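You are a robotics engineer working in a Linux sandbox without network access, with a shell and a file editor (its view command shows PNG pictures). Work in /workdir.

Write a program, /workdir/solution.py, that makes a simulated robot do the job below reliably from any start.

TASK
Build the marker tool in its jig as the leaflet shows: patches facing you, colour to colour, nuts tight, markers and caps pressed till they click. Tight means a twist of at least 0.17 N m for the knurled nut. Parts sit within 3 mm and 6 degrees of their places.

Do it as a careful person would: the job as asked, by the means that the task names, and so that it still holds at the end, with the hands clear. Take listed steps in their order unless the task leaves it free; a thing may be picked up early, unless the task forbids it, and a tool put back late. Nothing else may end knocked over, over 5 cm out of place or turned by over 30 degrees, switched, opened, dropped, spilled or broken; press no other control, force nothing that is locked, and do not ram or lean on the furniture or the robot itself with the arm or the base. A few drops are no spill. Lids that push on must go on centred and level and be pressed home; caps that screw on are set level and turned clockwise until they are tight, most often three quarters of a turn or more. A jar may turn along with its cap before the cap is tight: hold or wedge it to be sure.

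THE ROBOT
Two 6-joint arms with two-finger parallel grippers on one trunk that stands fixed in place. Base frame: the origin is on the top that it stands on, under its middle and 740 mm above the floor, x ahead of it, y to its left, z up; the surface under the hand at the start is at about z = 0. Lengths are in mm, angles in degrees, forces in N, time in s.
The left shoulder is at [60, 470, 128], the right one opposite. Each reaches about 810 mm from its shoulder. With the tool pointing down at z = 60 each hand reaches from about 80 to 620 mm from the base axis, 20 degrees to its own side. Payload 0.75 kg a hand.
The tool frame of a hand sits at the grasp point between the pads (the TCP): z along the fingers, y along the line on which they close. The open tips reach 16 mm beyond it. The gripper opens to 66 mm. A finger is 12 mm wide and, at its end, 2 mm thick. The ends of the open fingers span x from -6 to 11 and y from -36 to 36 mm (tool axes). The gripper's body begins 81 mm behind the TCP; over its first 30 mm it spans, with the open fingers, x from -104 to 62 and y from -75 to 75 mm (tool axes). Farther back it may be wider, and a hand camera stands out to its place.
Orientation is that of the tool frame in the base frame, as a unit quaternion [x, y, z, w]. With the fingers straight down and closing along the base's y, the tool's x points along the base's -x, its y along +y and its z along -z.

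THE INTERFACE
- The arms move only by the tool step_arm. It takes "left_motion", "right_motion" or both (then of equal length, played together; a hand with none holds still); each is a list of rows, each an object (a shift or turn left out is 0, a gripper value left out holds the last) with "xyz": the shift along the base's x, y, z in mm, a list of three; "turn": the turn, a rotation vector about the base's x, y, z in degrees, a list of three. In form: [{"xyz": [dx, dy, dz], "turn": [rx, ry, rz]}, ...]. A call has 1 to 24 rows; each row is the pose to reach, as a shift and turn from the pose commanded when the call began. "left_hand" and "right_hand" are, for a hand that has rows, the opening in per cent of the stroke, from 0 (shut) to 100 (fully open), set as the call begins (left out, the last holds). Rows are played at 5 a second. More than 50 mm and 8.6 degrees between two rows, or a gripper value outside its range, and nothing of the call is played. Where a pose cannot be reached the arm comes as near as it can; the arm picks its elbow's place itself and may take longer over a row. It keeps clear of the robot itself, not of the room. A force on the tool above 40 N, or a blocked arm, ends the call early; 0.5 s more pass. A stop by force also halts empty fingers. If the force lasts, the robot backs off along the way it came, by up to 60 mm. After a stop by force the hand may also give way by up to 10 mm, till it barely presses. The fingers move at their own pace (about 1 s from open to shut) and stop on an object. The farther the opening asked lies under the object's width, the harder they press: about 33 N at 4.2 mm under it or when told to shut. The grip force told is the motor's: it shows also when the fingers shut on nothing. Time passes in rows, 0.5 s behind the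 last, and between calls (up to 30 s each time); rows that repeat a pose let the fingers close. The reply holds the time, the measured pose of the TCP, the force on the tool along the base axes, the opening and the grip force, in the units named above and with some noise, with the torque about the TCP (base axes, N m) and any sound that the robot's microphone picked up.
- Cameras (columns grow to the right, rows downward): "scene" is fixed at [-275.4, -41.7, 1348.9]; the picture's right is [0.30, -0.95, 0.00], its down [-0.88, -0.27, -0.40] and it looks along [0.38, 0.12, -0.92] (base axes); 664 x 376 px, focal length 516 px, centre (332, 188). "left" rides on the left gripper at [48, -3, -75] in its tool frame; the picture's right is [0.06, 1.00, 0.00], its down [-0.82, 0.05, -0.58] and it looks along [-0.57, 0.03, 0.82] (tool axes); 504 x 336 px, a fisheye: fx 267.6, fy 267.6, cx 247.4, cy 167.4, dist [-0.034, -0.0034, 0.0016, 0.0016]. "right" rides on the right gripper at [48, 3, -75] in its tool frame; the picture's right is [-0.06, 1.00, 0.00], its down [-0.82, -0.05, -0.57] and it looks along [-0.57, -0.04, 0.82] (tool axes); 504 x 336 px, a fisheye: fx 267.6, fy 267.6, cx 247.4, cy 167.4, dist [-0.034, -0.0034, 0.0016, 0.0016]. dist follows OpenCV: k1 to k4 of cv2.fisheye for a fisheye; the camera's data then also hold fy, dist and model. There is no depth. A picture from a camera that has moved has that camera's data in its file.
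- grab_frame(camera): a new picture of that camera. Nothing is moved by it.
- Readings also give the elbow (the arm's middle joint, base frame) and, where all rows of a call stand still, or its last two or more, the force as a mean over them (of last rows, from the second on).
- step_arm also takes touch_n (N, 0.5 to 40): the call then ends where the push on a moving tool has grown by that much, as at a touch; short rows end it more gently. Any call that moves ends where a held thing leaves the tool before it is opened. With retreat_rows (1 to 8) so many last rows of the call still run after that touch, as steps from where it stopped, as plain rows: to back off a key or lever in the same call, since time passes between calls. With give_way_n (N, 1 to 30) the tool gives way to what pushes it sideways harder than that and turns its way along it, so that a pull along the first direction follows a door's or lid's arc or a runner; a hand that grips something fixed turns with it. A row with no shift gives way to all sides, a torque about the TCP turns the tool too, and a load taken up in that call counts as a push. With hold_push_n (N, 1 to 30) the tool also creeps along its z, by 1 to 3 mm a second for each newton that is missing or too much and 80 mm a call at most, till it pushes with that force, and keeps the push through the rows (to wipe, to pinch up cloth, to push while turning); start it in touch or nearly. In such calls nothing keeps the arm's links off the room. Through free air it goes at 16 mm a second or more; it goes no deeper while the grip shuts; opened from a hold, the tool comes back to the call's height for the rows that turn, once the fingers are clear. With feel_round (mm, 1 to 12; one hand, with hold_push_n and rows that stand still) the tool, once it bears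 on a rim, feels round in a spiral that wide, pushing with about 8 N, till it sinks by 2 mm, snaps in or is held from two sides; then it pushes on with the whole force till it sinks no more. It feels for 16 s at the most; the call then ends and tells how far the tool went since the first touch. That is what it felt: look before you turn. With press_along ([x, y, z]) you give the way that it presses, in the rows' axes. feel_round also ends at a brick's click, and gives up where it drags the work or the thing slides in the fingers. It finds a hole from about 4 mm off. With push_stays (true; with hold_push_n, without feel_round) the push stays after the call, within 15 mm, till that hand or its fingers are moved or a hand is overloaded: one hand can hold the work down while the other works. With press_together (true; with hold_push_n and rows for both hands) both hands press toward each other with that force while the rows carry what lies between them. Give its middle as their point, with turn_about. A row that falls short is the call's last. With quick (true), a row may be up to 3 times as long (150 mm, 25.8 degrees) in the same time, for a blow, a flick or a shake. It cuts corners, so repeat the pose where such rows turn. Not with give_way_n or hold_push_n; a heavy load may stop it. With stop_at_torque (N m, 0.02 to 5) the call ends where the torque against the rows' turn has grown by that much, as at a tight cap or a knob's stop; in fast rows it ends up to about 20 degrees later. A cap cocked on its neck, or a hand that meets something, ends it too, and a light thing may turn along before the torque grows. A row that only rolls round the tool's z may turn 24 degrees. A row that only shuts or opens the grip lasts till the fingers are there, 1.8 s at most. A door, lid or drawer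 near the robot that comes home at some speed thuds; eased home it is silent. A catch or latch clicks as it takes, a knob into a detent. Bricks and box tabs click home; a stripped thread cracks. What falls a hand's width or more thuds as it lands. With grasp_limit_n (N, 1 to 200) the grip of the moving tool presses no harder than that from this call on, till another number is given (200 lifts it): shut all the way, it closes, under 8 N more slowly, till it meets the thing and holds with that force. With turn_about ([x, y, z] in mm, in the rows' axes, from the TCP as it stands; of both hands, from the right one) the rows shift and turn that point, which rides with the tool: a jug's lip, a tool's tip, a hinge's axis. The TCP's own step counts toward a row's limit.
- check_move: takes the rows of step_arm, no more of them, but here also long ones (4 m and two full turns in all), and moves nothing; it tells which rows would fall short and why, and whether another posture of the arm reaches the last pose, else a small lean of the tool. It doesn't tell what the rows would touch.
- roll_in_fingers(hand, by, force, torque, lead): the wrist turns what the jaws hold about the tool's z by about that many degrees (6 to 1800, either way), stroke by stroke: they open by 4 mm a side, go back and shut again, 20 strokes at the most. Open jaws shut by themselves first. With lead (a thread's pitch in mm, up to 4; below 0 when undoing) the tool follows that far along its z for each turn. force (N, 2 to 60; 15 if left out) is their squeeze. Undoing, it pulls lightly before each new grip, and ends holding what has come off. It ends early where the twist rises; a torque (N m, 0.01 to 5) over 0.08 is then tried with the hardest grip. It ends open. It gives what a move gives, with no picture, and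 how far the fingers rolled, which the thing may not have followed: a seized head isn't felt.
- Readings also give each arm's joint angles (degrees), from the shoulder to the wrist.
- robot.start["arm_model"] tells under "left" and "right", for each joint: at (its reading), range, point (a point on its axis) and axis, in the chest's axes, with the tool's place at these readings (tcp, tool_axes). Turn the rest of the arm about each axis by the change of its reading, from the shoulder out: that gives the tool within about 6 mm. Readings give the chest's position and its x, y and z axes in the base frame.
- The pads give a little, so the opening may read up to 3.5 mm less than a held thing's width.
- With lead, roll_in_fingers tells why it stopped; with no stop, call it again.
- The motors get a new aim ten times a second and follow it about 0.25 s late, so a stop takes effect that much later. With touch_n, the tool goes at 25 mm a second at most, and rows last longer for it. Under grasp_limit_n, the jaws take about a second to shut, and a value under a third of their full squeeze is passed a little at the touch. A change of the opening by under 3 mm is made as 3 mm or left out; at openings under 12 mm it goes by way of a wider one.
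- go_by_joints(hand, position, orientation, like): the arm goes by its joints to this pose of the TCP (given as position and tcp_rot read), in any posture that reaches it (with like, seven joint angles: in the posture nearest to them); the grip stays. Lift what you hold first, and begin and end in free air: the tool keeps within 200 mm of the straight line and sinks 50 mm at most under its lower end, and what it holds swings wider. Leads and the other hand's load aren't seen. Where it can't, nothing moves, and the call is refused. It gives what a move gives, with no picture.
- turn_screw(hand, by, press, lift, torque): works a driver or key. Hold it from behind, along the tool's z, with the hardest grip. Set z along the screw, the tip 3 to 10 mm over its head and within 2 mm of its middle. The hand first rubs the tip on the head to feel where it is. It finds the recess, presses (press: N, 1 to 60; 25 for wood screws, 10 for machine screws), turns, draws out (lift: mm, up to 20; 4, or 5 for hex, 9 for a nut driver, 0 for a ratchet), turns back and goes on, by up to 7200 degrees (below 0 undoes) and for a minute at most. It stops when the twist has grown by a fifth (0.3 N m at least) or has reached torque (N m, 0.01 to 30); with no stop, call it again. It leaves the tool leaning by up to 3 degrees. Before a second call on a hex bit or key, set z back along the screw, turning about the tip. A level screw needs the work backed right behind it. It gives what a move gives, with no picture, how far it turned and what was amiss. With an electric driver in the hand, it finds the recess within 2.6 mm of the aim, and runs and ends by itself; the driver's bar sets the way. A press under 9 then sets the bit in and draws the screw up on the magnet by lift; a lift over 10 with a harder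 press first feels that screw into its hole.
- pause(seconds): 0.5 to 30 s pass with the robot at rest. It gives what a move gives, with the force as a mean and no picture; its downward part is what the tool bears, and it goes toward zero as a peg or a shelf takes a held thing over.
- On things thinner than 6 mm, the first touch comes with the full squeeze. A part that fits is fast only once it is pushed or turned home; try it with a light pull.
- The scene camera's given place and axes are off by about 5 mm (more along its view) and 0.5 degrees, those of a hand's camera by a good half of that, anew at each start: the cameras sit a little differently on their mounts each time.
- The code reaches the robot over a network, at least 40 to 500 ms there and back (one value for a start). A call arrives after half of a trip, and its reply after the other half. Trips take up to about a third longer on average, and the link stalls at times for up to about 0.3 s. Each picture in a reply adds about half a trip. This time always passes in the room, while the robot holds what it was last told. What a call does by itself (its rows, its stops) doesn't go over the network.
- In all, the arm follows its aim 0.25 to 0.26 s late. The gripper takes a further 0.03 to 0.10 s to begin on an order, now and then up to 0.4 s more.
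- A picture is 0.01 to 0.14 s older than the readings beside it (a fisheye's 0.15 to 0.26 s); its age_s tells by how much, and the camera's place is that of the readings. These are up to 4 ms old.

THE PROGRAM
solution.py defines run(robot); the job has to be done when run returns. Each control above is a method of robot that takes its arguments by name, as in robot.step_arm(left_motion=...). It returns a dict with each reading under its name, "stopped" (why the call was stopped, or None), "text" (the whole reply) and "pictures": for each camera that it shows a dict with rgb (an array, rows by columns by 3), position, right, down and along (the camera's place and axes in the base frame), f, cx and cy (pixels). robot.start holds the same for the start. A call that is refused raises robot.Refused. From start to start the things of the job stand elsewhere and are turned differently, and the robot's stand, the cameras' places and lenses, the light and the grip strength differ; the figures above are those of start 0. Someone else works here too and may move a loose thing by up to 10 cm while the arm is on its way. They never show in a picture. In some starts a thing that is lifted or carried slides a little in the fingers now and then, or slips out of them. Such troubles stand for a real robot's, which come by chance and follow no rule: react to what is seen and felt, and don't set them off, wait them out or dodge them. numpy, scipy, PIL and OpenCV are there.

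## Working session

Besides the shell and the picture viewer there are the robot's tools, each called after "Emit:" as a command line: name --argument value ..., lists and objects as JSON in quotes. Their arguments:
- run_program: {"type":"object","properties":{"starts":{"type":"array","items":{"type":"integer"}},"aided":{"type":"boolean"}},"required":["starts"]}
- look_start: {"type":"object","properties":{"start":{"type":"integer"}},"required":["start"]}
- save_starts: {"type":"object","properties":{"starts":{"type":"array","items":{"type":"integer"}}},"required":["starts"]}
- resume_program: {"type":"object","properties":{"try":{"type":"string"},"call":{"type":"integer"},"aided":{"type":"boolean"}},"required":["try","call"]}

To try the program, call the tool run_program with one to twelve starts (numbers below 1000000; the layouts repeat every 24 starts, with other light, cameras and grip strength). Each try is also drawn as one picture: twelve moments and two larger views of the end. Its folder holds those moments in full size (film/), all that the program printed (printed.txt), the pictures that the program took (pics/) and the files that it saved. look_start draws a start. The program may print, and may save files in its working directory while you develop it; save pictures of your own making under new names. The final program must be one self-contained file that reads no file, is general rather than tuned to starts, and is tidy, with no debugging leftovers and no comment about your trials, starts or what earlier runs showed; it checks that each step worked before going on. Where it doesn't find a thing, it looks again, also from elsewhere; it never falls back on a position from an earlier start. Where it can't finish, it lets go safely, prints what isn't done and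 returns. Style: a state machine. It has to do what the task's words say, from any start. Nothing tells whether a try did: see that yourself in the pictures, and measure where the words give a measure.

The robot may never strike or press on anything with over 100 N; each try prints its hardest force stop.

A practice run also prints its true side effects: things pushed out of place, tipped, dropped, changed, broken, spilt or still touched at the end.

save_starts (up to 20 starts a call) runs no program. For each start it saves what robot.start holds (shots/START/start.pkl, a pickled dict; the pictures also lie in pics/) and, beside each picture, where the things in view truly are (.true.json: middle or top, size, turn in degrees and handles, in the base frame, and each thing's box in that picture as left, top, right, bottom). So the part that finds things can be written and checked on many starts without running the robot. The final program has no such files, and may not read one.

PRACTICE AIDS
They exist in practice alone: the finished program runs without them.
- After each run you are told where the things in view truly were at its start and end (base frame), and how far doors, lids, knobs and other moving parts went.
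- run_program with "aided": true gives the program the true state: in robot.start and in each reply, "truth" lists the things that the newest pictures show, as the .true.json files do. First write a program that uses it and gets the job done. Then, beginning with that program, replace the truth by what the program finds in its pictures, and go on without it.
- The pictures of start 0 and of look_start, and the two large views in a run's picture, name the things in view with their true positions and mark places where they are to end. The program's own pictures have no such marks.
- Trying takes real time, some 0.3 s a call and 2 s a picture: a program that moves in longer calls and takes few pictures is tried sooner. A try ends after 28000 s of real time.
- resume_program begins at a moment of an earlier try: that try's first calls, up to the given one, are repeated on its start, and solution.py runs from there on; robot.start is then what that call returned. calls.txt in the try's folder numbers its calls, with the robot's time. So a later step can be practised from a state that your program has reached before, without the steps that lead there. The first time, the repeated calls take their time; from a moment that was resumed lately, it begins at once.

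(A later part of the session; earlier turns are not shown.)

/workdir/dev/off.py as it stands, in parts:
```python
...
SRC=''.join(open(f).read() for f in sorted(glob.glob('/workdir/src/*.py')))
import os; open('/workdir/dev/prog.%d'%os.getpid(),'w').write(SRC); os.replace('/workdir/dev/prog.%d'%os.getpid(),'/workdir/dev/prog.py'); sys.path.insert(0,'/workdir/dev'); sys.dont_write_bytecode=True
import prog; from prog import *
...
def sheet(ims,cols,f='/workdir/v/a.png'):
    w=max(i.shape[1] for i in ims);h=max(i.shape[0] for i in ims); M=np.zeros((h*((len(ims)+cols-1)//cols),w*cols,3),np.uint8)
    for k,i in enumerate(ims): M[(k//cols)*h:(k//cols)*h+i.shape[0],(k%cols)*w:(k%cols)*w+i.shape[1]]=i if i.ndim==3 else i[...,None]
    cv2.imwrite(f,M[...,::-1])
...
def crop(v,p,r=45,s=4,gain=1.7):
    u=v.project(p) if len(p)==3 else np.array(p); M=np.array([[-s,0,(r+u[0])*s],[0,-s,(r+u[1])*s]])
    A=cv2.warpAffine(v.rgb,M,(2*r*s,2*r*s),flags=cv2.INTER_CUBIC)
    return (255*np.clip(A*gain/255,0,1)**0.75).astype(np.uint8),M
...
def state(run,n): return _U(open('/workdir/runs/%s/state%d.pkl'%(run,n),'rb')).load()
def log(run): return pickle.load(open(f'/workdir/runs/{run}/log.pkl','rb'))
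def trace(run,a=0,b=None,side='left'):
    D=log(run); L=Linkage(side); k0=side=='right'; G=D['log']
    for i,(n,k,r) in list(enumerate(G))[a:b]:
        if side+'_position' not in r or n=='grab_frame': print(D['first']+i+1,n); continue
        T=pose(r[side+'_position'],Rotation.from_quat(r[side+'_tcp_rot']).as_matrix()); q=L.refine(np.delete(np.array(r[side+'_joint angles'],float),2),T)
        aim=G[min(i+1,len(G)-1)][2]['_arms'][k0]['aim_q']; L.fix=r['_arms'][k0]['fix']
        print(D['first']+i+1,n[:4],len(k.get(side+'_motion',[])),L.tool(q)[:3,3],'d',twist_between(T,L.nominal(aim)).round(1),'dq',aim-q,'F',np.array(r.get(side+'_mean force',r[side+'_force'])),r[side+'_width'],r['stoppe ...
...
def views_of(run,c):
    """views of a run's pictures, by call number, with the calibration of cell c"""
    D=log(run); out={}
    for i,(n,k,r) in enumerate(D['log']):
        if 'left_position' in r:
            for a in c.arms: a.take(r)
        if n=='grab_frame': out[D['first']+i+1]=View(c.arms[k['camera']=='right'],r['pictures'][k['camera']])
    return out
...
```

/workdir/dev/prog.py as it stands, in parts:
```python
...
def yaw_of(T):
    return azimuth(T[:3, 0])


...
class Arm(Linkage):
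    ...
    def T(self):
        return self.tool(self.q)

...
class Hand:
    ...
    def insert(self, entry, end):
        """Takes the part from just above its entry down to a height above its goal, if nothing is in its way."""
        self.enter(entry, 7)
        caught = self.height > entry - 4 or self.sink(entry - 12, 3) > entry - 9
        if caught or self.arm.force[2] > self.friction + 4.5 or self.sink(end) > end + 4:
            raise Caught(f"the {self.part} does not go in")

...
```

View /workdir/v/a.png

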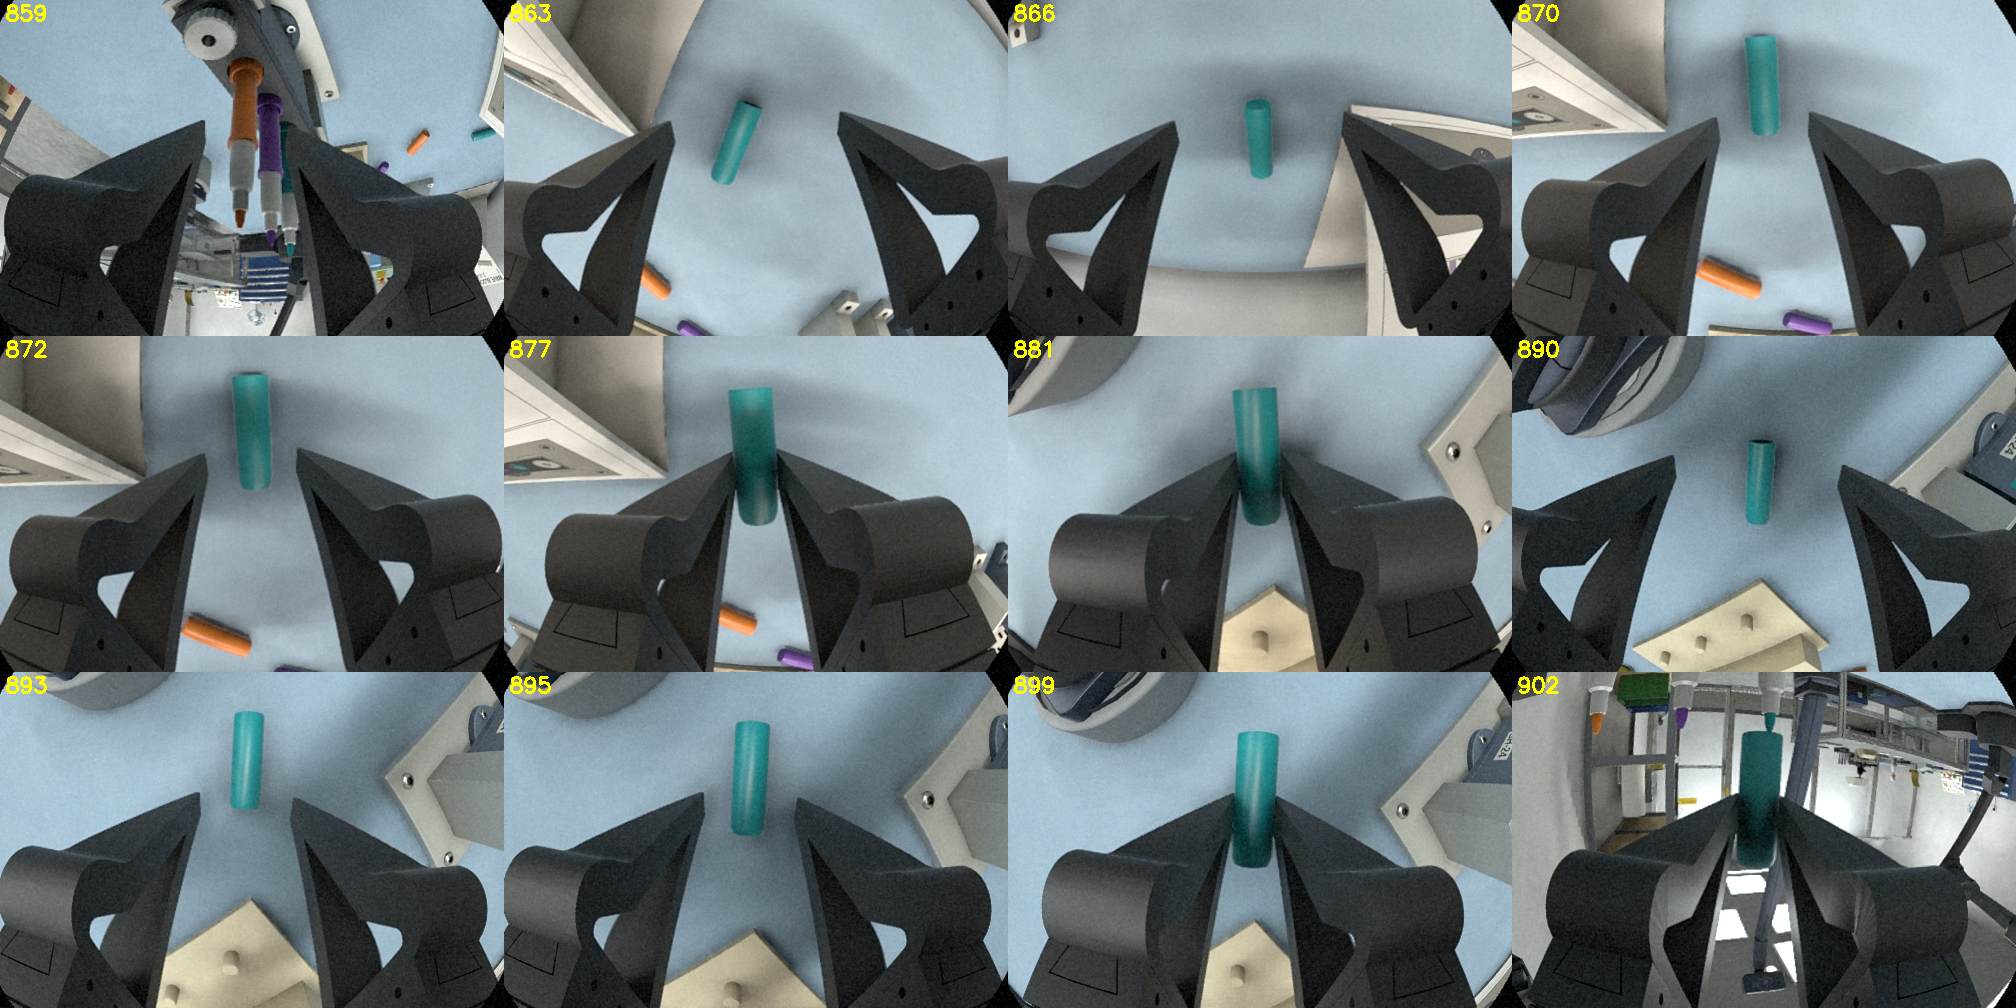

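```bash
cd /workdir; cat > /tmp/a.py <<'E'
import sys; sys.path.insert(0,'/workdir/dev')
from off import *
run='060_start148'
job=state(run,886); c=job.cell
V=views_of(run,c)
ims=[]
for n in (899,902,905,921,924,936,938,959):
    A,M=crop(V[n],(250,100),100,2,2.2); A=A.copy(); cv2.putText(A,str(n),(5,20),0,0.7,(255,255,0),2); ims.append(A)
sheet(ims,4)
trace(run,893,945)
E
python3 /tmp/a.py | cut -c1-200
```

```text
Traceback (most recent call last):
  File "/tmp/a.py", line 8, in <module>
    A,M=crop(V[n],(250,100),100,2,2.2); A=A.copy(); cv2.putText(A,str(n),(5,20),0,0.7,(255,255,0),2); ims.append(A)
        ~~~~^^^^^^^^^^^^^^^^^^^^^^^^^^
  File "/workdir/dev/off.py", line 37, in crop
    A=cv2.warpAffine(v.rgb,M,(2*r*s,2*r*s),flags=cv2.INTER_CUBIC)
cv2.error: OpenCV(4.12.0) /io/opencv/modules/imgproc/src/imgwarp.cpp:2729: error: (-215:Assertion failed) (M0.type() == CV_32F || M0.type() == CV_64F) && M0.rows == 2 && M0.cols == 3 in function 'warpAffine'
```

```bash
cd /workdir; sed -i 's/(250,100),100/(250.,100.),100/' /tmp/a.py; python3 /tmp/a.py | cut -c1-200
```

```text
894 step 4 [135.63 -13.96  38.23] d [-1.5 -3.8 24.5 -2.9 -0.2 -0.3] dq [ 0.11 -2.92  0.16  0.4  -0.07 -0.28] F [  5.8  -19.99  -1.5 ] 35.6 
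895 grab_frame
896 step 4 [129.81  -7.76  20.27] d [-1.1 -4.9 23.8 -3.  -0.2 -0.2] dq [ 0.09 -2.87  0.15  0.43 -0.15 -0.3 ] F [  5.01 -18.76  -1.99] 35.6 
897 step 5 [129.51  -7.27  21.48] d [ 1.1 -3.9 14.2 -1.6 -0.5  0.4] dq [-0.02 -1.47 -0.44  0.01  0.13  0.41] F [-0.83  2.04  0.03] 14.2 
898 step 7 [130.06  -7.36  67.19] d [-0.3 -3.4 26.6 -2.9 -0.6  0.3] dq [ 0.04 -2.83 -0.57  0.24  0.33  0.43] F [-0.1   0.99 -5.45] 14.2 
899 grab_frame
900 step 23 [229.67 139.1  247.6 ] d [ 0.4  1.1  3.2 -0.4  0.3  0. ] dq [-0.22 -0.16 -0.1   0.51  0.43  0.05] F [ 0.31 -1.08  3.09] 14.2 
901 step 5 [229.55 137.92 224.45] d [ 0.3  1.1  1.   0.3 -0.6  0.2] dq [-0.08 -0.43  0.01 -0.47 -0.17  0.29] F [ 3.33 -2.64  7.86] 14.2 
902 grab_frame
903 step 4 [229.16 135.92 223.95] d [  0.1  -0.6 -10.9   1.6  -0.5  -0.2] dq [ 0.33  0.81  0.26 -1.52 -0.78 -0.08] F [ 4.21  0.13 19.29] 14.2 
904 step 2 [230.26 135.62 224.54] d [ 0.8  1.   6.7 -0.3 -1.4 -0.1] dq [-0.05 -0.86 -0.81 -0.46  0.17  0.38] F [-4.2  2.   1.6] 14.2 
905 grab_frame
906 step 2 [227.36 135.42 223.35] d [  3.8   0.8 -15.7   2.9  -1.1   0.1] dq [ 0.01  1.23  0.01 -2.54 -1.06  0.43] F [ 6.3 -4.  27.5] 14.2 
907 step 2 [230.67 135.42 224.04] d [ 1.5  0.9  1.7  0.5 -1.3 -0.2] dq [ 0.02 -0.33 -0.76 -1.02  0.01  0.42] F [-3.7  3.   5.2] 14.2 
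908 step 2 [230.77 136.12 224.25] d [-1.   1.8  7.  -0.5 -1.6 -0. ] dq [-0.   -1.33 -0.22 -0.55 -0.1   0.11] F [ 1.2 -1.1  4.6] 14.2 
909 step 2 [230.77 136.12 224.35] d [ 0.4  0.5  1.9  0.2 -0.6 -0. ] dq [ 0.   -0.29 -0.32 -0.35  0.05  0.3 ] F [-2.  -0.1  4.9] 14.2 
910 step 2 [230.77 136.22 224.35] d [ 0.2  0.4  2.3  0.1 -0.5 -0.1] dq [ 0.01 -0.29 -0.35 -0.24  0.1   0.32] F [-1.2  1.3  5.5] 14.2 
911 step 2 [230.77 136.12 224.45] d [ 0.1  0.5  2.6  0.  -0.4 -0. ] dq [-0.01 -0.3  -0.3  -0.14  0.14  0.29] F [-1.7  0.7  4.4] 14.2 
912 step 2 [230.76 134.82 224.14] d [ 1.4  0.6 -3.2  0.9 -0.4 -0.1] dq [-0.    0.31 -0.28 -0.82 -0.04  0.25] F [-5.9  3.3  8.7] 14.2 
913 step 2 [230.76 135.92 224.14] d [-0.9  2.1  7.9 -0.3 -2.1  0. ] dq [ 0.02 -1.6  -0.34 -0.88 -0.24  0.29] F [ 2.7 -1.7  4.2] 14.2 
914 step 14 [235.93 131.63 202.75] d [ 1.   0.5 -6.4  1.1 -0.4  0.2] dq [-0.03  0.4   0.24 -0.91 -0.58  0.06] F [-3.2  2.5 13. ] 14.5 
915 step 5 [231.16 135.13 203.5 ] d [-0.6  2.2 -1.6  0.5 -1.6 -0. ] dq [ 0.05 -0.8   0.45 -1.41 -0.79 -0.19] F [ 7.8 -5.6 12. ] 14.5 
916 step 2 [231.16 135.12 203.6 ] d [ 0.8  0.6  1.6  0.1 -1.1 -0. ] dq [-0.01 -0.49 -0.29 -0.68 -0.25  0.13] F [-2.9  1.4  6.6] 14.5 
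917 step 8 [233.54 135.23 241.86] d [-3.5  1.7 15.8 -2.  -1.7 -0. ] dq [ 0.05 -2.18 -0.48  0.44  0.12  0.02] F [-0.61 -0.26 -5.38] 14.5 
918 step 3 [232.05 134.81 244.17] d [-4.8  2.2 15.7 -1.7 -1.5 -0.1] dq [ 0.15 -2.26 -0.23  0.47  0.22  0.26] F [ 3.12 -1.62 -4.43] 14.5 
919 step 4 [232.34 134.93 221.22] d [ 0.3  0.5  1.5 -0.4 -0.4  0.2] dq [-0.12 -0.37  0.09 -0.04 -0.2  -0.2 ] F [ 1.48 -1.65  3.75] 14.5 
920 step 2 [231.65 135.82 223.23] d [-3.7  1.6 13.7 -1.7 -1.4  0.3] dq [ 0.   -2.26  0.23  0.51 -0.17 -0.03] F [10.9 -7.9 -1. ] 14.5 
921 grab_frame
922 step 4 [230.38 136.77 215.11] d [-0.5 -0.2  2.2 -0.4  0.5  0. ] dq [-0.01 -0.05  0.05  0.62  0.26  0.04] F [ 0.7  -1.7   2.61] 14.5 
923 step 2 [229.88 136.47 215.21] d [-2.9 -1.5  8.8 -0.9 -0.8 -0. ] dq [ 0.36 -1.16 -0.28  0.52 -0.08  0.39] F [ 2.7 -2.2  0.6] 14.5 
924 grab_frame
925 step 2 [229.38 136.07 215.21] d [-2.4  0.7  7.  -1.  -0.6  0.1] dq [ 0.05 -1.16  0.26  0.38 -0.03 -0.19] F [ 5.5 -4.4  0.5] 14.5 
926 step 2 [228.57 136.37 213.91] d [-1.6  0.6  7.6 -0.5 -0.6  0.2] dq [ 0.01 -1.19  0.04  0.32 -0.04  0.48] F [ 6.3 -4.6  1. ] 14.5 
927 step 2 [228.97 135.97 213.51] d [-2.8  1.2 14.  -1.5 -2.   0.1] dq [ 0.08 -2.32 -0.22  0.04 -0.18  0.11] F [ 7.1 -6.1 -2.7] 14.5 
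928 step 2 [228.98 136.07 213.72] d [-3.1  1.3 15.2 -1.5 -1.8  0. ] dq [ 0.11 -2.34 -0.31  0.21  0.05  0.31] F [ 0.3 -0.2 -4. ] 14.5 
929 step 9 [230.71 134.53 203.58] d [-0.2 -0.7  3.5 -0.4 -0.3  0.1] dq [ 0.05 -0.37 -0.23  0.25  0.01  0.14] F [-3.3  2.2  2.5] 14.5 
930 step 3 [229.41 135.03 202.28] d [-4.1  1.5  9.9 -0.9 -1.8 -0.2] dq [ 0.26 -2.05  0.27 -0.34 -0.27 -0.07] F [10.2 -6.2  1.1] 14.5 
931 step 4 [228.61 135.03 201.99] d [ 0.1  0.3 -5.7  1.1 -0.2  0.2] dq [ 0.02  0.31  0.33 -0.74 -0.58  0.15] F [ 3.1 -1.1 13.4] 14.2 
932 step 2 [228.71 134.83 202.29] d [-1.3  0.2  8.  -0.8 -1.1  0. ] dq [ 0.09 -1.26 -0.21  0.05 -0.07  0.14] F [ 2.7 -2.2  1. ] 14.2 
933 step 9 [229.15 134.08 250.88] d [-4.2  2.9 16.9 -1.9 -2.  -0.3] dq [ 0.1  -2.35 -0.63  0.26  0.33  0.16] F [-0.39 -0.22 -5.57] 14.2 
934 step 3 [229.76 135.18 251.78] d [-4.2  3.6 15.3 -1.6 -2.1 -0.2] dq [ 0.04 -2.38 -0.37 -0.06  0.23  0.06] F [-0.25 -0.3  -5.2 ] 14.2 
935 step 5 [228.73 135.7  226.83] d [-0.4 -0.1  1.7 -0.2 -0.4  0.1] dq [ 0.03 -0.32 -0.03 -0.02 -0.15  0.04] F [ 1.52 -1.24  3.51] 14.2 
936 grab_frame
937 step 4 [233.85 135.83 222.99] d [-0.2  1.5  4.1 -0.1  0.4  0.1] dq [-0.17 -0.48  0.21  0.49  0.33  0.51] F [ 0.42 -1.72  2.71] 14.2 
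938 grab_frame
939 step 2 [233.95 136.33 223.89] d [-2.4  1.2 11.3 -1.1 -0.5 -0.2] dq [ 0.11 -1.37 -0.23  0.66  0.5   0.46] F [ 5.8 -4.8 -0.4] 14.2 
940 step 2 [233.85 136.33 224.49] d [-4.4  2.3 15.4 -1.5 -1.4  0.1] dq [ 0.07 -2.49  0.24  0.51  0.06  0.3 ] F [ 6.6 -6.  -2.5] 14.2 
941 step 2 [233.26 136.93 224.6 ] d [-4.   2.4 14.9 -1.5 -1.5 -0.1] dq [ 0.09 -2.33 -0.02  0.33  0.2   0.24] F [ 9.6 -7.3 -2.5] 14.2 
942 step 9 [234.8  134.97 216.37] d [ 0.2  0.1  1.9 -0.3 -0.2  0. ] dq [-0.02 -0.2  -0.17  0.07  0.06 -0.  ] F [-7.3  6.4  3.6] 14.2 
943 step 4 [234.4  135.07 216.07] d [-1.   0.6 -4.4  1.1 -0.8  0. ] dq [ 0.02 -0.15  0.41 -1.16 -0.73 -0.  ] F [ 5.7 -2.5 12.7] 14.2 
944 step 2 [234.5  134.97 216.37] d [-1.8  0.9  9.2 -0.9 -1.1 -0.2] dq [ 0.09 -1.33 -0.28  0.14  0.15  0.17] F [ 2.3 -2.1  1.1] 14.2 
945 step 8 [233.76 135.33 262.67] d [-3.7  2.8 16.4 -2.  -1.9 -0.4] dq [ 0.1  -2.04 -0.92  0.39  0.49  0.19] F [-0.05  0.2  -5.61] 14.2 
```

View /workdir/v/a.png

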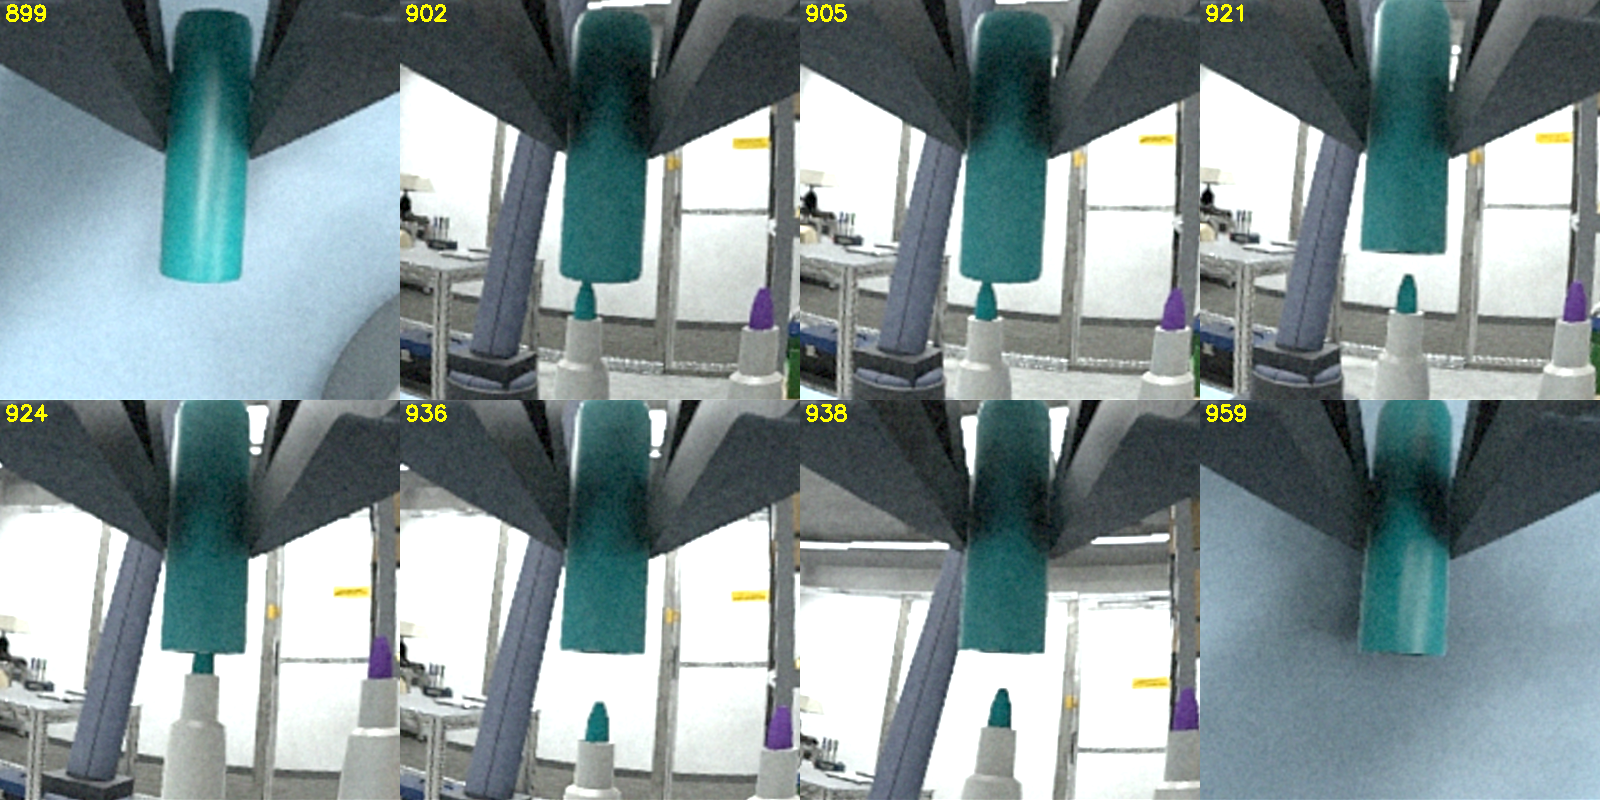

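```bash
cd /workdir; cat dev/harness.py; cat dev/x12.py; for r in runs/04[5-9]* runs/05* runs/06*; do echo == $r; grep -E "^([a-z]+ cap .*cost|trouble: the [a-z]+ cap)" $r/printed.txt | cut -c1-70 | tr '\n' ';'; echo; done
```

```text
# ---- development harness
import pickle as _pk, time as _tm, threading as _th, os as _os, sys as _sys, faulthandler as _fh, traceback as _tb, io as _io
np.set_printoptions(suppress=True,precision=2,linewidth=170)
class _Rec:
    def __init__(s,robot):
        s._r=robot; s.start=robot.start; s.Refused=robot.Refused; s.log=[]; s.truth=robot.start.get('truth'); s.first=0; s.cell=None; s.time=0
    def __getattr__(s,name):
        if name.startswith('_'): raise AttributeError(name)
        def f(**k):
            r=getattr(s._r,name)(**k); s.truth=r.get('truth',s.truth); s.time=r.get('time_s',s.time); d=dict(r)
            if s.cell is not None: d['_arms']=[dict(aim_q=a.aim_q.copy(),fix=a.fix.copy(),hold=a.hold,load=str(a.load)) for a in s.cell.arms]
            s.log.append((name,k,d)); return r
        return f
    def save(s):
        _pk.dump(dict(start=s.start,log=s.log,first=s.first),open('log.pkl','wb'))
class _P(_pk.Pickler):
    def persistent_id(s,o):
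        if isinstance(o,_Rec): return 'robot'
        if isinstance(o,Shape):
            for k,v in SHAPES.items():
                if v is o: return 'shape:'+k
        if isinstance(o,dict) and any(isinstance(k,tuple) or k in('open','chroma') for k in o) and all(isinstance(v,(np.ndarray,tuple)) for v in o.values()): return 'cache'
        if isinstance(o,type) and o.__module__==Thing.__module__: return 'class:'+o.__name__
class _U(_pk.Unpickler):
    def persistent_load(s,k):
        return s.robot if k=='robot' else {} if k=='cache' else SHAPES[k[6:]] if k.startswith('shape:') else globals()[k[6:]]
def _keep(R,obj,note=''):
    n=R.first+len(R.log); _P(open('state%d.pkl'%n,'wb')).dump(obj); print('[%d t=%.0f] %s'%(n,R.time,note))
def _restore(R,run,n):
    u=_U(open('/workdir/runs/%s/state%d.pkl'%(run,n),'rb')); u.robot=R; R.first=n; o=u.load()
    c=o[0] if isinstance(o,tuple) else getattr(o,'cell',o); R.cell=c
    for a in c.arms:
        a.astray=bool(np.any(a.astray)); was=a.read[:3,3]; a.take(R.start)
        if norm(was-a.read[:3,3])>3: print('REPLAY DIVERGED',a.side,was,a.read[:3,3]); a.forget_aim()
    return o
_run0=run
def run(robot):
    R=_Rec(robot); t0=_tm.time()
    def dog():
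        _tm.sleep(_LIMIT); print('WATCHDOG'); _sys.stdout.flush(); _fh.dump_traceback(); R.save(); _os._exit(3)
    _th.Thread(target=dog,daemon=True).start()
    try: _run0(R)
    except Exception: print(_tb.format_exc()[-1500:])
    finally:
        R.save(); print('real %.0f s cpu %.0f s'%(_tm.time()-t0,_tm.process_time()))
_LIMIT=2400
def _STOP(job,where=None): return False
def run(robot):
    job=Job(robot); robot.cell=job.cell; job.run()
== runs/045_start84

== runs/046_start84

== runs/047_start84

== runs/048_start108

== runs/049_start132
teal cap right aside cost 4.0 lean 90 35.2 35.2;teal cap left  cost 15.9 lean 65 35.2 27.2;purple cap left aside cost 4.8 lean 100 35.2 35.2;purple cap left  cost 13.1 lean 55 35.2 27.2;orange cap right aside cost 9.5 lean 90 66 66;orange cap left  cost 14.6 lean 55 35.2 35.2;
== runs/050_start113

== runs/051_start102

== runs/052_start102

== runs/053_start105
teal cap left aside cost 3.6 lean 90 35.2 35.2;teal cap left  cost 15.9 lean 65 35.2 27.2;purple cap right aside cost 4.9 lean 80 35.2 35.2;purple cap left  cost 15.5 lean 55 35.2 35.2;trouble: the purple cap does not go in;trouble: the purple cap does not go in;trouble: the purple cap does not go in;orange cap right aside cost 4.4 lean 90 35.2 35.2;orange cap left  cost 15.0 lean 55 35.2 35.2;trouble: the orange cap does not go in;trouble: the orange cap does not go in;trouble: the orange cap does not go in;trouble: the orange cap does not go in;trouble: the orange cap does not go in;trouble: the orange cap does not go in;
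== runs/054_start125
teal cap left aside cost 4.2 lean 90 35.2 35.2;trouble: the teal cap is not where it was;teal cap left  cost 19.1 lean 65 35.2 27.2;purple cap left aside cost 17.4 lean 90 56.1 66;purple cap left  cost 13.2 lean 55 35.2 35.2;trouble: the purple cap does not go in;trouble: the purple cap does not go in;trouble: the purple cap does not go in;trouble: the purple cap does not go in;trouble: the purple cap does not go in;trouble: the purple cap does not go in;orange cap right aside cost 6.4 lean 90 35.2 35.2;orange cap left  cost 14.5 lean 55 35.2 35.2;
== runs/054_start137
teal cap left  cost 15.1 lean 65 35.2 35.2;trouble: the teal cap does not go in;purple cap right aside cost 7.6 lean 80 22.2 35.2;purple cap left  cost 13.7 lean 55 35.2 35.2;trouble: the purple cap does not go in;trouble: the purple cap does not go in;trouble: the purple cap does not go in;trouble: the purple cap does not go in;trouble: the purple cap does not go in;trouble: the purple cap does not go in;orange cap left  cost 13.6 lean 55 35.2 35.2;trouble: the orange cap does not go in;trouble: the orange cap does not go in;trouble: the orange cap does not go in;
== runs/055_start116
teal cap left  cost 20.1 lean 65 35.2 27.2;trouble: the teal cap does not go in;trouble: the teal cap does not go in;trouble: the teal cap does not go in;trouble: the teal cap does not go in;trouble: the teal cap does not go in;purple cap left  cost 13.3 lean 55 35.2 27.2;orange cap right aside cost 13.3 lean 60 22.2 35.2;orange cap right aside cost 15.2 lean 60 22.2 35.2;orange cap right aside cost 15.6 lean 60 22.2 35.2;orange cap right aside cost 15.5 lean 60 22.2 35.2;orange cap right aside cost 15.8 lean 60 22.2 35.2;orange cap right aside cost 15.6 lean 60 22.2 35.2;orange cap right aside cost 15.8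 lean 60 22.2 35.2;orange cap right aside cost 15.7 lean 60 22.2 35.2;orange cap right aside cost 15.8 lean 60 22.2 35.2;orange cap right aside cost 15.8 lean 60 22.2 35.2;
== runs/056_start116

== runs/057_start116

== runs/058_start140

== runs/058_start143

== runs/059_start164

== runs/059_start167

== runs/060_start148
teal cap right aside cost 5.7 lean 80 35.2 35.2;teal cap left  cost 16.6 lean 65 35.2 27.2;trouble: the teal cap does not go in;trouble: the teal cap does not go in;trouble: the teal cap does not go in;
== runs/060_start188
```

```bash
cd /workdir; cat src/e_fit.py
```

```text
# ------------------------------------------------------------- fitting edges

def open_mask(view):
    """The pixels that show neither the fingers nor the lens's rim."""
    if "open" not in view.cache:
        mask = view.lens_mask().astype(np.uint8)
        back = inverse(view.arm.true_mount())
        for finger in finger_points(view.width, np.linspace(16, -68, 20), (0, 0.5, 1)):
            uv = view.pixels(place(back, finger))
            for a in range(19):
                cv2.fillConvexPoly(mask, cv2.convexHull(np.vstack([uv[a::20], uv[a + 1::20]]).astype(np.int32)), 0)
        view.cache["open"] = cv2.erode(mask, np.ones((7, 7)), borderType=cv2.BORDER_CONSTANT, borderValue=0)
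    return view.cache["open"]


def in_sight(view, points, others=(), margin=1.0):
    """Where points show in a view, and which of them nothing hides."""
    uv = view.project(points)
    seen = sample(open_mask(view), uv, cv2.INTER_NEAREST) > 0
    for other in others:
        if seen.any() and lies_between(other, view.eye, points[seen]):
            seen[seen] = ~other.hides(view.eye, points[seen], margin)
    return uv, seen


def lies_between(thing, eye, points):
    reach, to = points - eye, thing.middle - eye
    along = np.clip(reach @ to / (reach ** 2).sum(1), 0, 1)
    return ((reach * along[:, None] - to) ** 2).sum(1).min() < (thing.shape.radius + 3) ** 2


def edge_map(view):
    """How strong an edge each pixel has, in units of the grain, as a vector of twice its direction."""
    if "edges" not in view.cache:
        rgb = view.rgb.astype(np.float32)
        grey = rgb.mean(2, keepdims=True)
        image = cv2.GaussianBlur(grey + 1.6 * (rgb - grey), (0, 0), 0.7)
        gx, gy = cv2.Scharr(image, -1, 1, 0), cv2.Scharr(image, -1, 0, 1)
        field = np.dstack([(gx * gx - gy * gy).sum(2), 2 * (gx * gy).sum(2)])
        grain = np.percentile(np.hypot(field[..., 0], field[..., 1])[open_mask(view) > 0], 35)
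        view.cache["edges"] = field / np.float32(grain)
    return view.cache["edges"]


def edge_samples(view, shape, T, others=(), spacing=2.5):
    """A shape's visible edge points: where they are, where they show, and the normals there."""
    eye = place(inverse(T), view.eye)
    edges = shape.seen_edges(eye, max(1, int(spacing * norm(eye - shape.middle) / view.f / EDGE_STEP)))
    points = place(T, edges[:, :3])
    uv, seen = in_sight(view, points, others)
    points, uv = points[seen], uv[seen]
    along = view.project(points + 0.1 * edges[seen, 3:] @ T[:3, :3].T) - uv
    long = np.hypot(*along.T) > 0.03 * view.f / norm(eye - shape.middle)
    return points[long], uv[long], unit(along[long, ::-1] * (1, -1))


def across(field, uv, normals):
    """The strength of the edges at uv that lie across the normals."""
    values = sample(field, uv)
    nx, ny = normals[..., 0], normals[..., 1]
    return values[..., 0] * (nx * nx - ny * ny) + values[..., 1] * 2 * nx * ny


def nearest_edges(view, uv, normals, reach):
    """For each sample, the distance along its normal to the likeliest edge, and how clear that is."""
    steps = np.arange(-math.ceil(2 * reach) - 2, math.ceil(2 * reach) + 3.0)
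    places = uv[:, None] + steps[:, None] * normals[:, None]
    along = normals[:, None, ::-1] * (1.0, -1.0)
    strength = np.maximum(sum(across(edge_map(view), places + k * along, normals[:, None]) for k in (-1, 0, 1)) / 3, 0)
    strength = np.sqrt(strength) * sample(open_mask(view), places, cv2.INTER_NEAREST)
    before, here, after = strength[:, :-2], strength[:, 1:-1], strength[:, 2:]
    peak = (here >= before) & (here > after)
    offset = steps[1:-1] + np.clip(0.5 * (after - before) / np.maximum(2 * here - before - after, 1e-6), -0.5, 0.5)
    clear = peak * here ** 2 / (here ** 2 + 10) * (0.5 + 0.5 * here / (here.max(1, keepdims=True) + 1e-6))
    best = (np.arange(len(uv)), (clear * np.exp(-0.5 * (offset / reach) ** 2)).argmax(1))
    return offset[best], clear[best]


def fit_edges(shape, T, views, spread, others=(), reaches=(4, 3, 2, 1.5, 1, 1), axes=None, about=None):
    """Moves a shape from T until its edges lie on those of the views.

    spread is how far T may be off: shift and turn about the given axes.
    Returns the pose, and the share of its edges that were found.
    """
    axes = np.kron(np.eye(2), np.eye(3) if axes is None else axes)
    about = place(T, shape.middle if about is None else about)
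    first, moved, share = T, np.zeros(6), 0.0
    for reach in reaches:
        A, b = np.diag(np.asarray(spread, float) ** -2), -moved / np.square(spread)
        found = count = 0
        for view in views:
            points, uv, normals = edge_samples(view, shape, T, others)
            if len(points) < 4:
                continue
            offset, clear = nearest_edges(view, uv, normals, reach)
            shift = np.stack([((view.project(points + 0.01 * e) - uv) * normals).sum(1) * 100 for e in np.eye(3)], 1)
            J = np.c_[shift, np.radians(np.cross(points - about - axes[:3, :3] @ moved[:3], shift))] @ axes
            weight = clear / (1 + (offset / reach) ** 2) ** 2
            weight *= 2 / reach / (1 + weight.sum() / 150)
            A += J.T @ (J * weight[:, None])
            b += J.T @ (weight * offset)
            found, count = found + (clear * np.exp(-0.5 * (offset / 0.9) ** 2)).sum(), count + len(points)
        moved += np.linalg.solve(A, b)
        T, share = twisted(first, axes @ moved, about), found / (count + 10)
    return T, share
```

```bash
cd /workdir; cat > /tmp/a.py <<'E'
import sys; sys.path.insert(0,'/workdir/dev')
from off import *
run='060_start188'
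job=state(run,45); c=job.cell
print('jig',c.jig.T[:3,3],yaw_of(c.jig.T),'housing',job.housing.T[:3,3],yaw_of(job.housing.T))
trace(run,45,62)
D=log(run)
for i in range(50,58):
    n,k,r=D['log'][i]
    if r.get('stopped'): print(i+1,r['text'][:900]); 
    if n=='step_arm': print(i+1,len(k['left_motion']),r['left_grip_force'],r['left_width'],r['left_ft_torque'],r['time_s'])
E
python3 /tmp/a.py | cut -c1-900; sed -n 1,22p runs/060_start188/printed.txt; grep -l "left the tool" runs/*/printed.txt
```

```text
jig [219.31 166.84   0.  ] -89.80306570238245 housing [329.52 144.68  -0.21] -2.208658378825122
46 step 0 [298.86 469.16 265.43] d [-0.3 -0.1  4.   0.1 -0.9  0. ] dq [ 0.06 -0.51 -0.35 -0.05  0.01  0.09] F [ 1.5 -0.7  0.1] 65.9 
47 step 0 [298.86 469.16 265.43] d [-0.3 -0.1  4.   0.1 -0.9  0. ] dq [ 0.06 -0.51 -0.35 -0.05  0.01  0.09] F [ 1.4 -0.3 -0.4] 65.9 
48 step 4 [298.87 469.26 265.43] d [-0.2  0.1  4.3 -0.1 -0.9  0.3] dq [-0.08 -0.53 -0.4   0.06  0.01  0.25] F [2.45 0.56 2.03] 54.0 
49 step 13 [331.59 144.86 113.14] d [ 3.4 -3.7  9.3 -1.  -0.9 -0. ] dq [-0.01 -0.47 -1.14 -0.08  0.21 -0.03] F [-7.01  8.28 -1.42] 54.0 
50 grab_frame
51 step 4 [333.89 144.83  95.65] d [ 0.7  0.9  3.  -0.5 -0.3 -0.1] dq [-0.19 -0.61  0.31  0.1  -0.31 -0.28] F [ 1.28 -2.67  4.63] 54.0 
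52 grab_frame
53 step 4 [333.15 145.16  77.29] d [-0.5 -1.1  1.5 -0.1 -0.  -0.3] dq [ 0.12 -0.1  -0.15  0.06  0.11 -0.22] F [ 1.59 -2.19  4.83] 54.0 
54 step 2 [332.83 145.46  76.08] d [ 2.  -1.4  4.4 -0.6 -0.4 -0.1] dq [-0.13 -0.32 -0.41  0.1   0.04 -0.3 ] F [-4.2  5.1 -0.2] 54.0 
55 step 5 [332.54 145.25  76.09] d [ 2.6 -1.6 11.3 -1.1 -0.9  0. ] dq [-0.11 -1.19 -0.5  -0.04  0.25 -0.07] F [ 1.02 -1.32  0.29] 33.4 
56 step 6 [332.73 145.45 103.87] d [ 2.4 -2.6 22.6 -2.4 -1.8  0.2] dq [-0.09 -2.5  -0.78  0.13  0.28  0.03] F [-0.99  0.54 -8.53] 33.4 
57 grab_frame
58 step 14 [273.1  149.04 149.1 ] d [ 0.  0.  0. -0.  0. -0.] dq [0. 0. 0. 0. 0. 0.] F [ 0.8  0.5 -0.2] 0.0 stopped in row 7 (left hand): the held thing left the tool; the commanded pose is now the measured one
59 step 2 [273.52 148.35 150.21] d [ 0.6  0.1  9.2 -1.1 -0.7  0. ] dq [-0.09 -1.19 -0.21  0.    0.06 -0.06] F [-1.7  0.9 -6.3] 0.0 
60 step 8 [273.8  147.56 200.14] d [-0.3  2.2 10.8 -0.9 -0.9  0. ] dq [-0.04 -1.34 -0.32 -0.21  0.4  -0.02] F [-0.55  0.55 -6.55] 0.0 
61 go_b 0 [273.7  147.45 200.46] d [ 0.4  0.6 10.1 -1.2 -0.8  0. ] dq [-0.07 -1.14 -0.44 -0.06  0.13 -0.04] F [ 0.2 -0.5 -2.2] 0.0 
62 step 14 [304.26 185.64 137.7 ] d [ 0.3  0.2 -0.6 -0.3 -0.1 -0.2] dq [-0.13 -0.11  0.28  0.14 -0.42 -0.42] F [ 0.56 -1.33  4.65] 0.0 
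51 4 0.1 54.0 [0.25, 0.17, 0.02] 106.7
53 4 0.0 54.0 [0.27, 0.14, 0.02] 108.2
54 2 0.0 54.0 [-0.19, -0.23, 0.02] 109.2
55 5 30.2 33.4 [0.3, 0.12, 0.0] 110.8
56 6 29.9 33.4 [-0.2, -0.28, -0.02] 112.5
58 time_s: 115.1
left_position: [275.1, 146.9, 148.9]
left_tcp_rot: [0.407, 0.913, 0.011, 0.016]
left_force: [0.8, 0.5, -0.2]
left_ft_torque: [0.03, 0.01, -0.02]
left_width: 0.0
left_grip_force: 21.7
left_joint angles: [57.4, 6.6, 0.0, 97.0, -2.1, 75.6, 9.8]
left_elbow: [109.9, 391.0, 419.1]
right_position: [300.4, -479.7, 258.0]
right_tcp_rot: [0.012, 0.999, -0.049, 0.001]
right_force: [0.4, 1.2, -0.7]
right_ft_torque: [-0.05, -0.05, -0.03]
right_width: 65.9
right_grip_force: 0.1
right_joint angles: [2.3, -22.2, 0.0, 106.7, -5.6, 95.6, 3.1]
right_elbow: [1.9, -472.0, 428.0]
left joints allow a turn about the tool's z of: [180.0, -160.0]
chest position: [0.3, -0.2, 128.1]
chest axes: [[1.0, 0.0, 0.0], [0.0, 1.0, 0.0], [0.0, 0.0, 1.0]]
stopped in row 7 (left hand): the held thing left the tool; the commanded pose is now the measured one
58 14 21.7 0.0 [0.03, 0.01, -0.02] 115.1
1033 711 [33 17 52 50 39 39 22 28 71 46 38 36 40 56 22  4 20 29 28 41] [0.09 0.1  0.07 0.02 0.02 0.04]
1331 1073 [54 26 63 69 68 65 36 59 99 65 64 71 49 80 34 15 29 37 39 51] [0.16 0.1  0.14 0.02 0.02 0.06]
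[]
[45 t=64] housing
housing left  cost 3.5 lean 0 54 54
  pick housing [ 0.38 -0.58  1.22 -0.73  0.26  0.02] 0.98
  pick housing [-0.22 -0.17  0.06 -0.03  0.14  0.  ] 0.98
  grip 33.4 [-0.32  0.02  0.05 -0.21  0.06  0.05]
  hold [ 0.4   0.3  -0.03  0.26  0.01 -0.01] 0.74 33.4
trouble: the left arm was stopped: stopped in row 7 (left hand): the held thing left the tool; the commanded pose is now the measured one
[61 t=119] housing
trouble: the housing was not found
[111 t=234] housing
trouble: the housing was not found
[152 t=334] housing
  found housing [525.19  80.95  44.94]
[188 t=423] housing
trouble: there is no way to take the housing
[188 t=423] housing
trouble: there is no way to take the housing
[188 t=423] housing
trouble: there is no way to take the housing
runs/031_start26/printed.txt
runs/048_start108/printed.txt
runs/049_start132/printed.txt
runs/058_start143/printed.txt
runs/060_start188/printed.txt
```

```bash
cd /workdir; for r in 031_start26 048_start108 049_start132 058_start143; do echo == $r; grep -B7 -A4 "left the tool" runs/$r/printed.txt | cut -c1-170 | head -30; done; echo; grep -E "^  hold" runs/0[456]*/printed.txt | awk '{print}' | wc -l
```

```text
== 031_start26
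[313 t=0] plate
plate left  cost 4.4 lean 0 54 54
  pick plate [ 0.95  0.53  0.38 -0.02  0.12 -0.11] 1
  pick plate [-0.09 -0.05  0.   -0.11  0.23  0.03] 1
  grip 32.9 [ 0.42 -0.18 -0.41  0.15 -0.14 -0.4 ]
trouble: the left arm was stopped: stopped in row 6 (left hand): the held thing left the tool; the commanded pose is now the measured one
not done: plate, nut, nut, teal marker, purple marker, orange marker, teal cap, purple cap, orange cap
[[-1.   0.   0.   2.7]
 [ 0.   1.   0.  -0. ]
 [ 0.   0.  -1.  17.3]
== 048_start108
  tighten 0.01
  tighten -0.02
  tighten -0.05
  tighten 0.04
  tighten 0.22
  tighten 0.46
  nut [-0.91 -0.05  0.49  0.38  0.1   0.  ] 0.57 [ 2.17  0.35 23.29]
  roll 66 [-0.9  0.3  2.3] [ 0.23  0.12 -0.02] stopped in row 6 (left hand): the held thing left the tool; the comman
  nut [-1.24  0.12  0.35 -0.26 -0.37  0.  ] 0.23 [-9.41 -3.05 25.21]
  tighten 0.42
  tighten 0.41
  check [-0.96  0.03  0.95  0.09 -0.14  0.  ] 0.54
== 049_start132
  tighten -0.03
  tighten 0.02
  tighten 0.03
  tighten 0.26
  tighten 0.25
  tighten 0.41
  nut [-0.88  0.03  0.71 -0.31  0.27 -0.  ] 0.67 [ 0.95 -0.33 24.09]
  roll 48 [-2.   3.5  0.5] [-0.2  -0.05  0.01] stopped in row 7 (left hand): the held thing left the tool; the comman
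  nut [ 1.26 -0.74 -1.66  0.4   1.21 -0.  ] 0.21 [-10.36   0.17  30.39]
  tighten 0.26
  tighten 0.2
  tighten 0.13
--
  tighten 0.16
  tighten 0.22
  tighten 0.26
  tighten 0.35
  tighten 0.1
  tighten 0.41
  nut [-1.09  0.18  1.23  0.09  0.26 -0.  ] 0.6 [-1.99  2.69 19.91]
  roll 47 [-0.4  4.8 -0.4] [-0.2   0.    0.06] stopped in row 7 (left hand): the held thing left the tool; the comman
  nut [ 0.4  -0.79  1.77  0.77 -1.02 -0.  ] 0.21 [-10.27  -0.17  27.11]
  tighten 0.02
  tighten 0.0
  tighten 0.04
--
  tighten 0.14
  tighten 0.17
  tighten 0.19
  tighten 0.23
== 058_start143
  nut [ 0.19  0.36  6.61 -0.17  0.13 -0.  ] 0.15 [-0.59 -1.3  21.92]
  roll -159 [-0.4 -2.8  0. ] [-0.22  0.01  0.1 ] 
  nut [ 0.2  -0.08  6.08 -0.13  0.71 -0.  ] 0.14 [-0.84 -1.27 22.74]
  roll -160 [ 1.9 -5.2  0.7] [ 0.25  0.15 -0.02] 
  nut [ 0.3  -0.16  5.95 -0.39  0.33  0.  ] 0.14 [-0.47 -1.08 22.93]
  roll -160 [ 1.  -3.8  0.3] [ 0.17  0.02 -0.01] 
  nut [-0.11  0.33  5.18 -0.31  0.41 -0.  ] 0.13 [-1.04 -1.13 22.75]
  roll -130 [-2.   2.5 -1.6] [-0.06 -0.22  0.03] stopped in row 16 (left hand): the held thing left the tool; the comma
  nut [-0.38  0.82  6.29 -0.1   0.29 -0.  ] 0.24 [ 4.   -1.41 22.61]
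trouble: the left arm was stopped: stopped in row 2 (left hand): the force on the tool passed its limit at 40 N (the readings are from after the stop); the commanded pose
  check [ 1.35  0.69  0.99 -0.04  0.   -0.  ] 0.25
  check [ 1.58  0.37 -1.81 -0.02 -0.03  0.  ] 0.22

909
```

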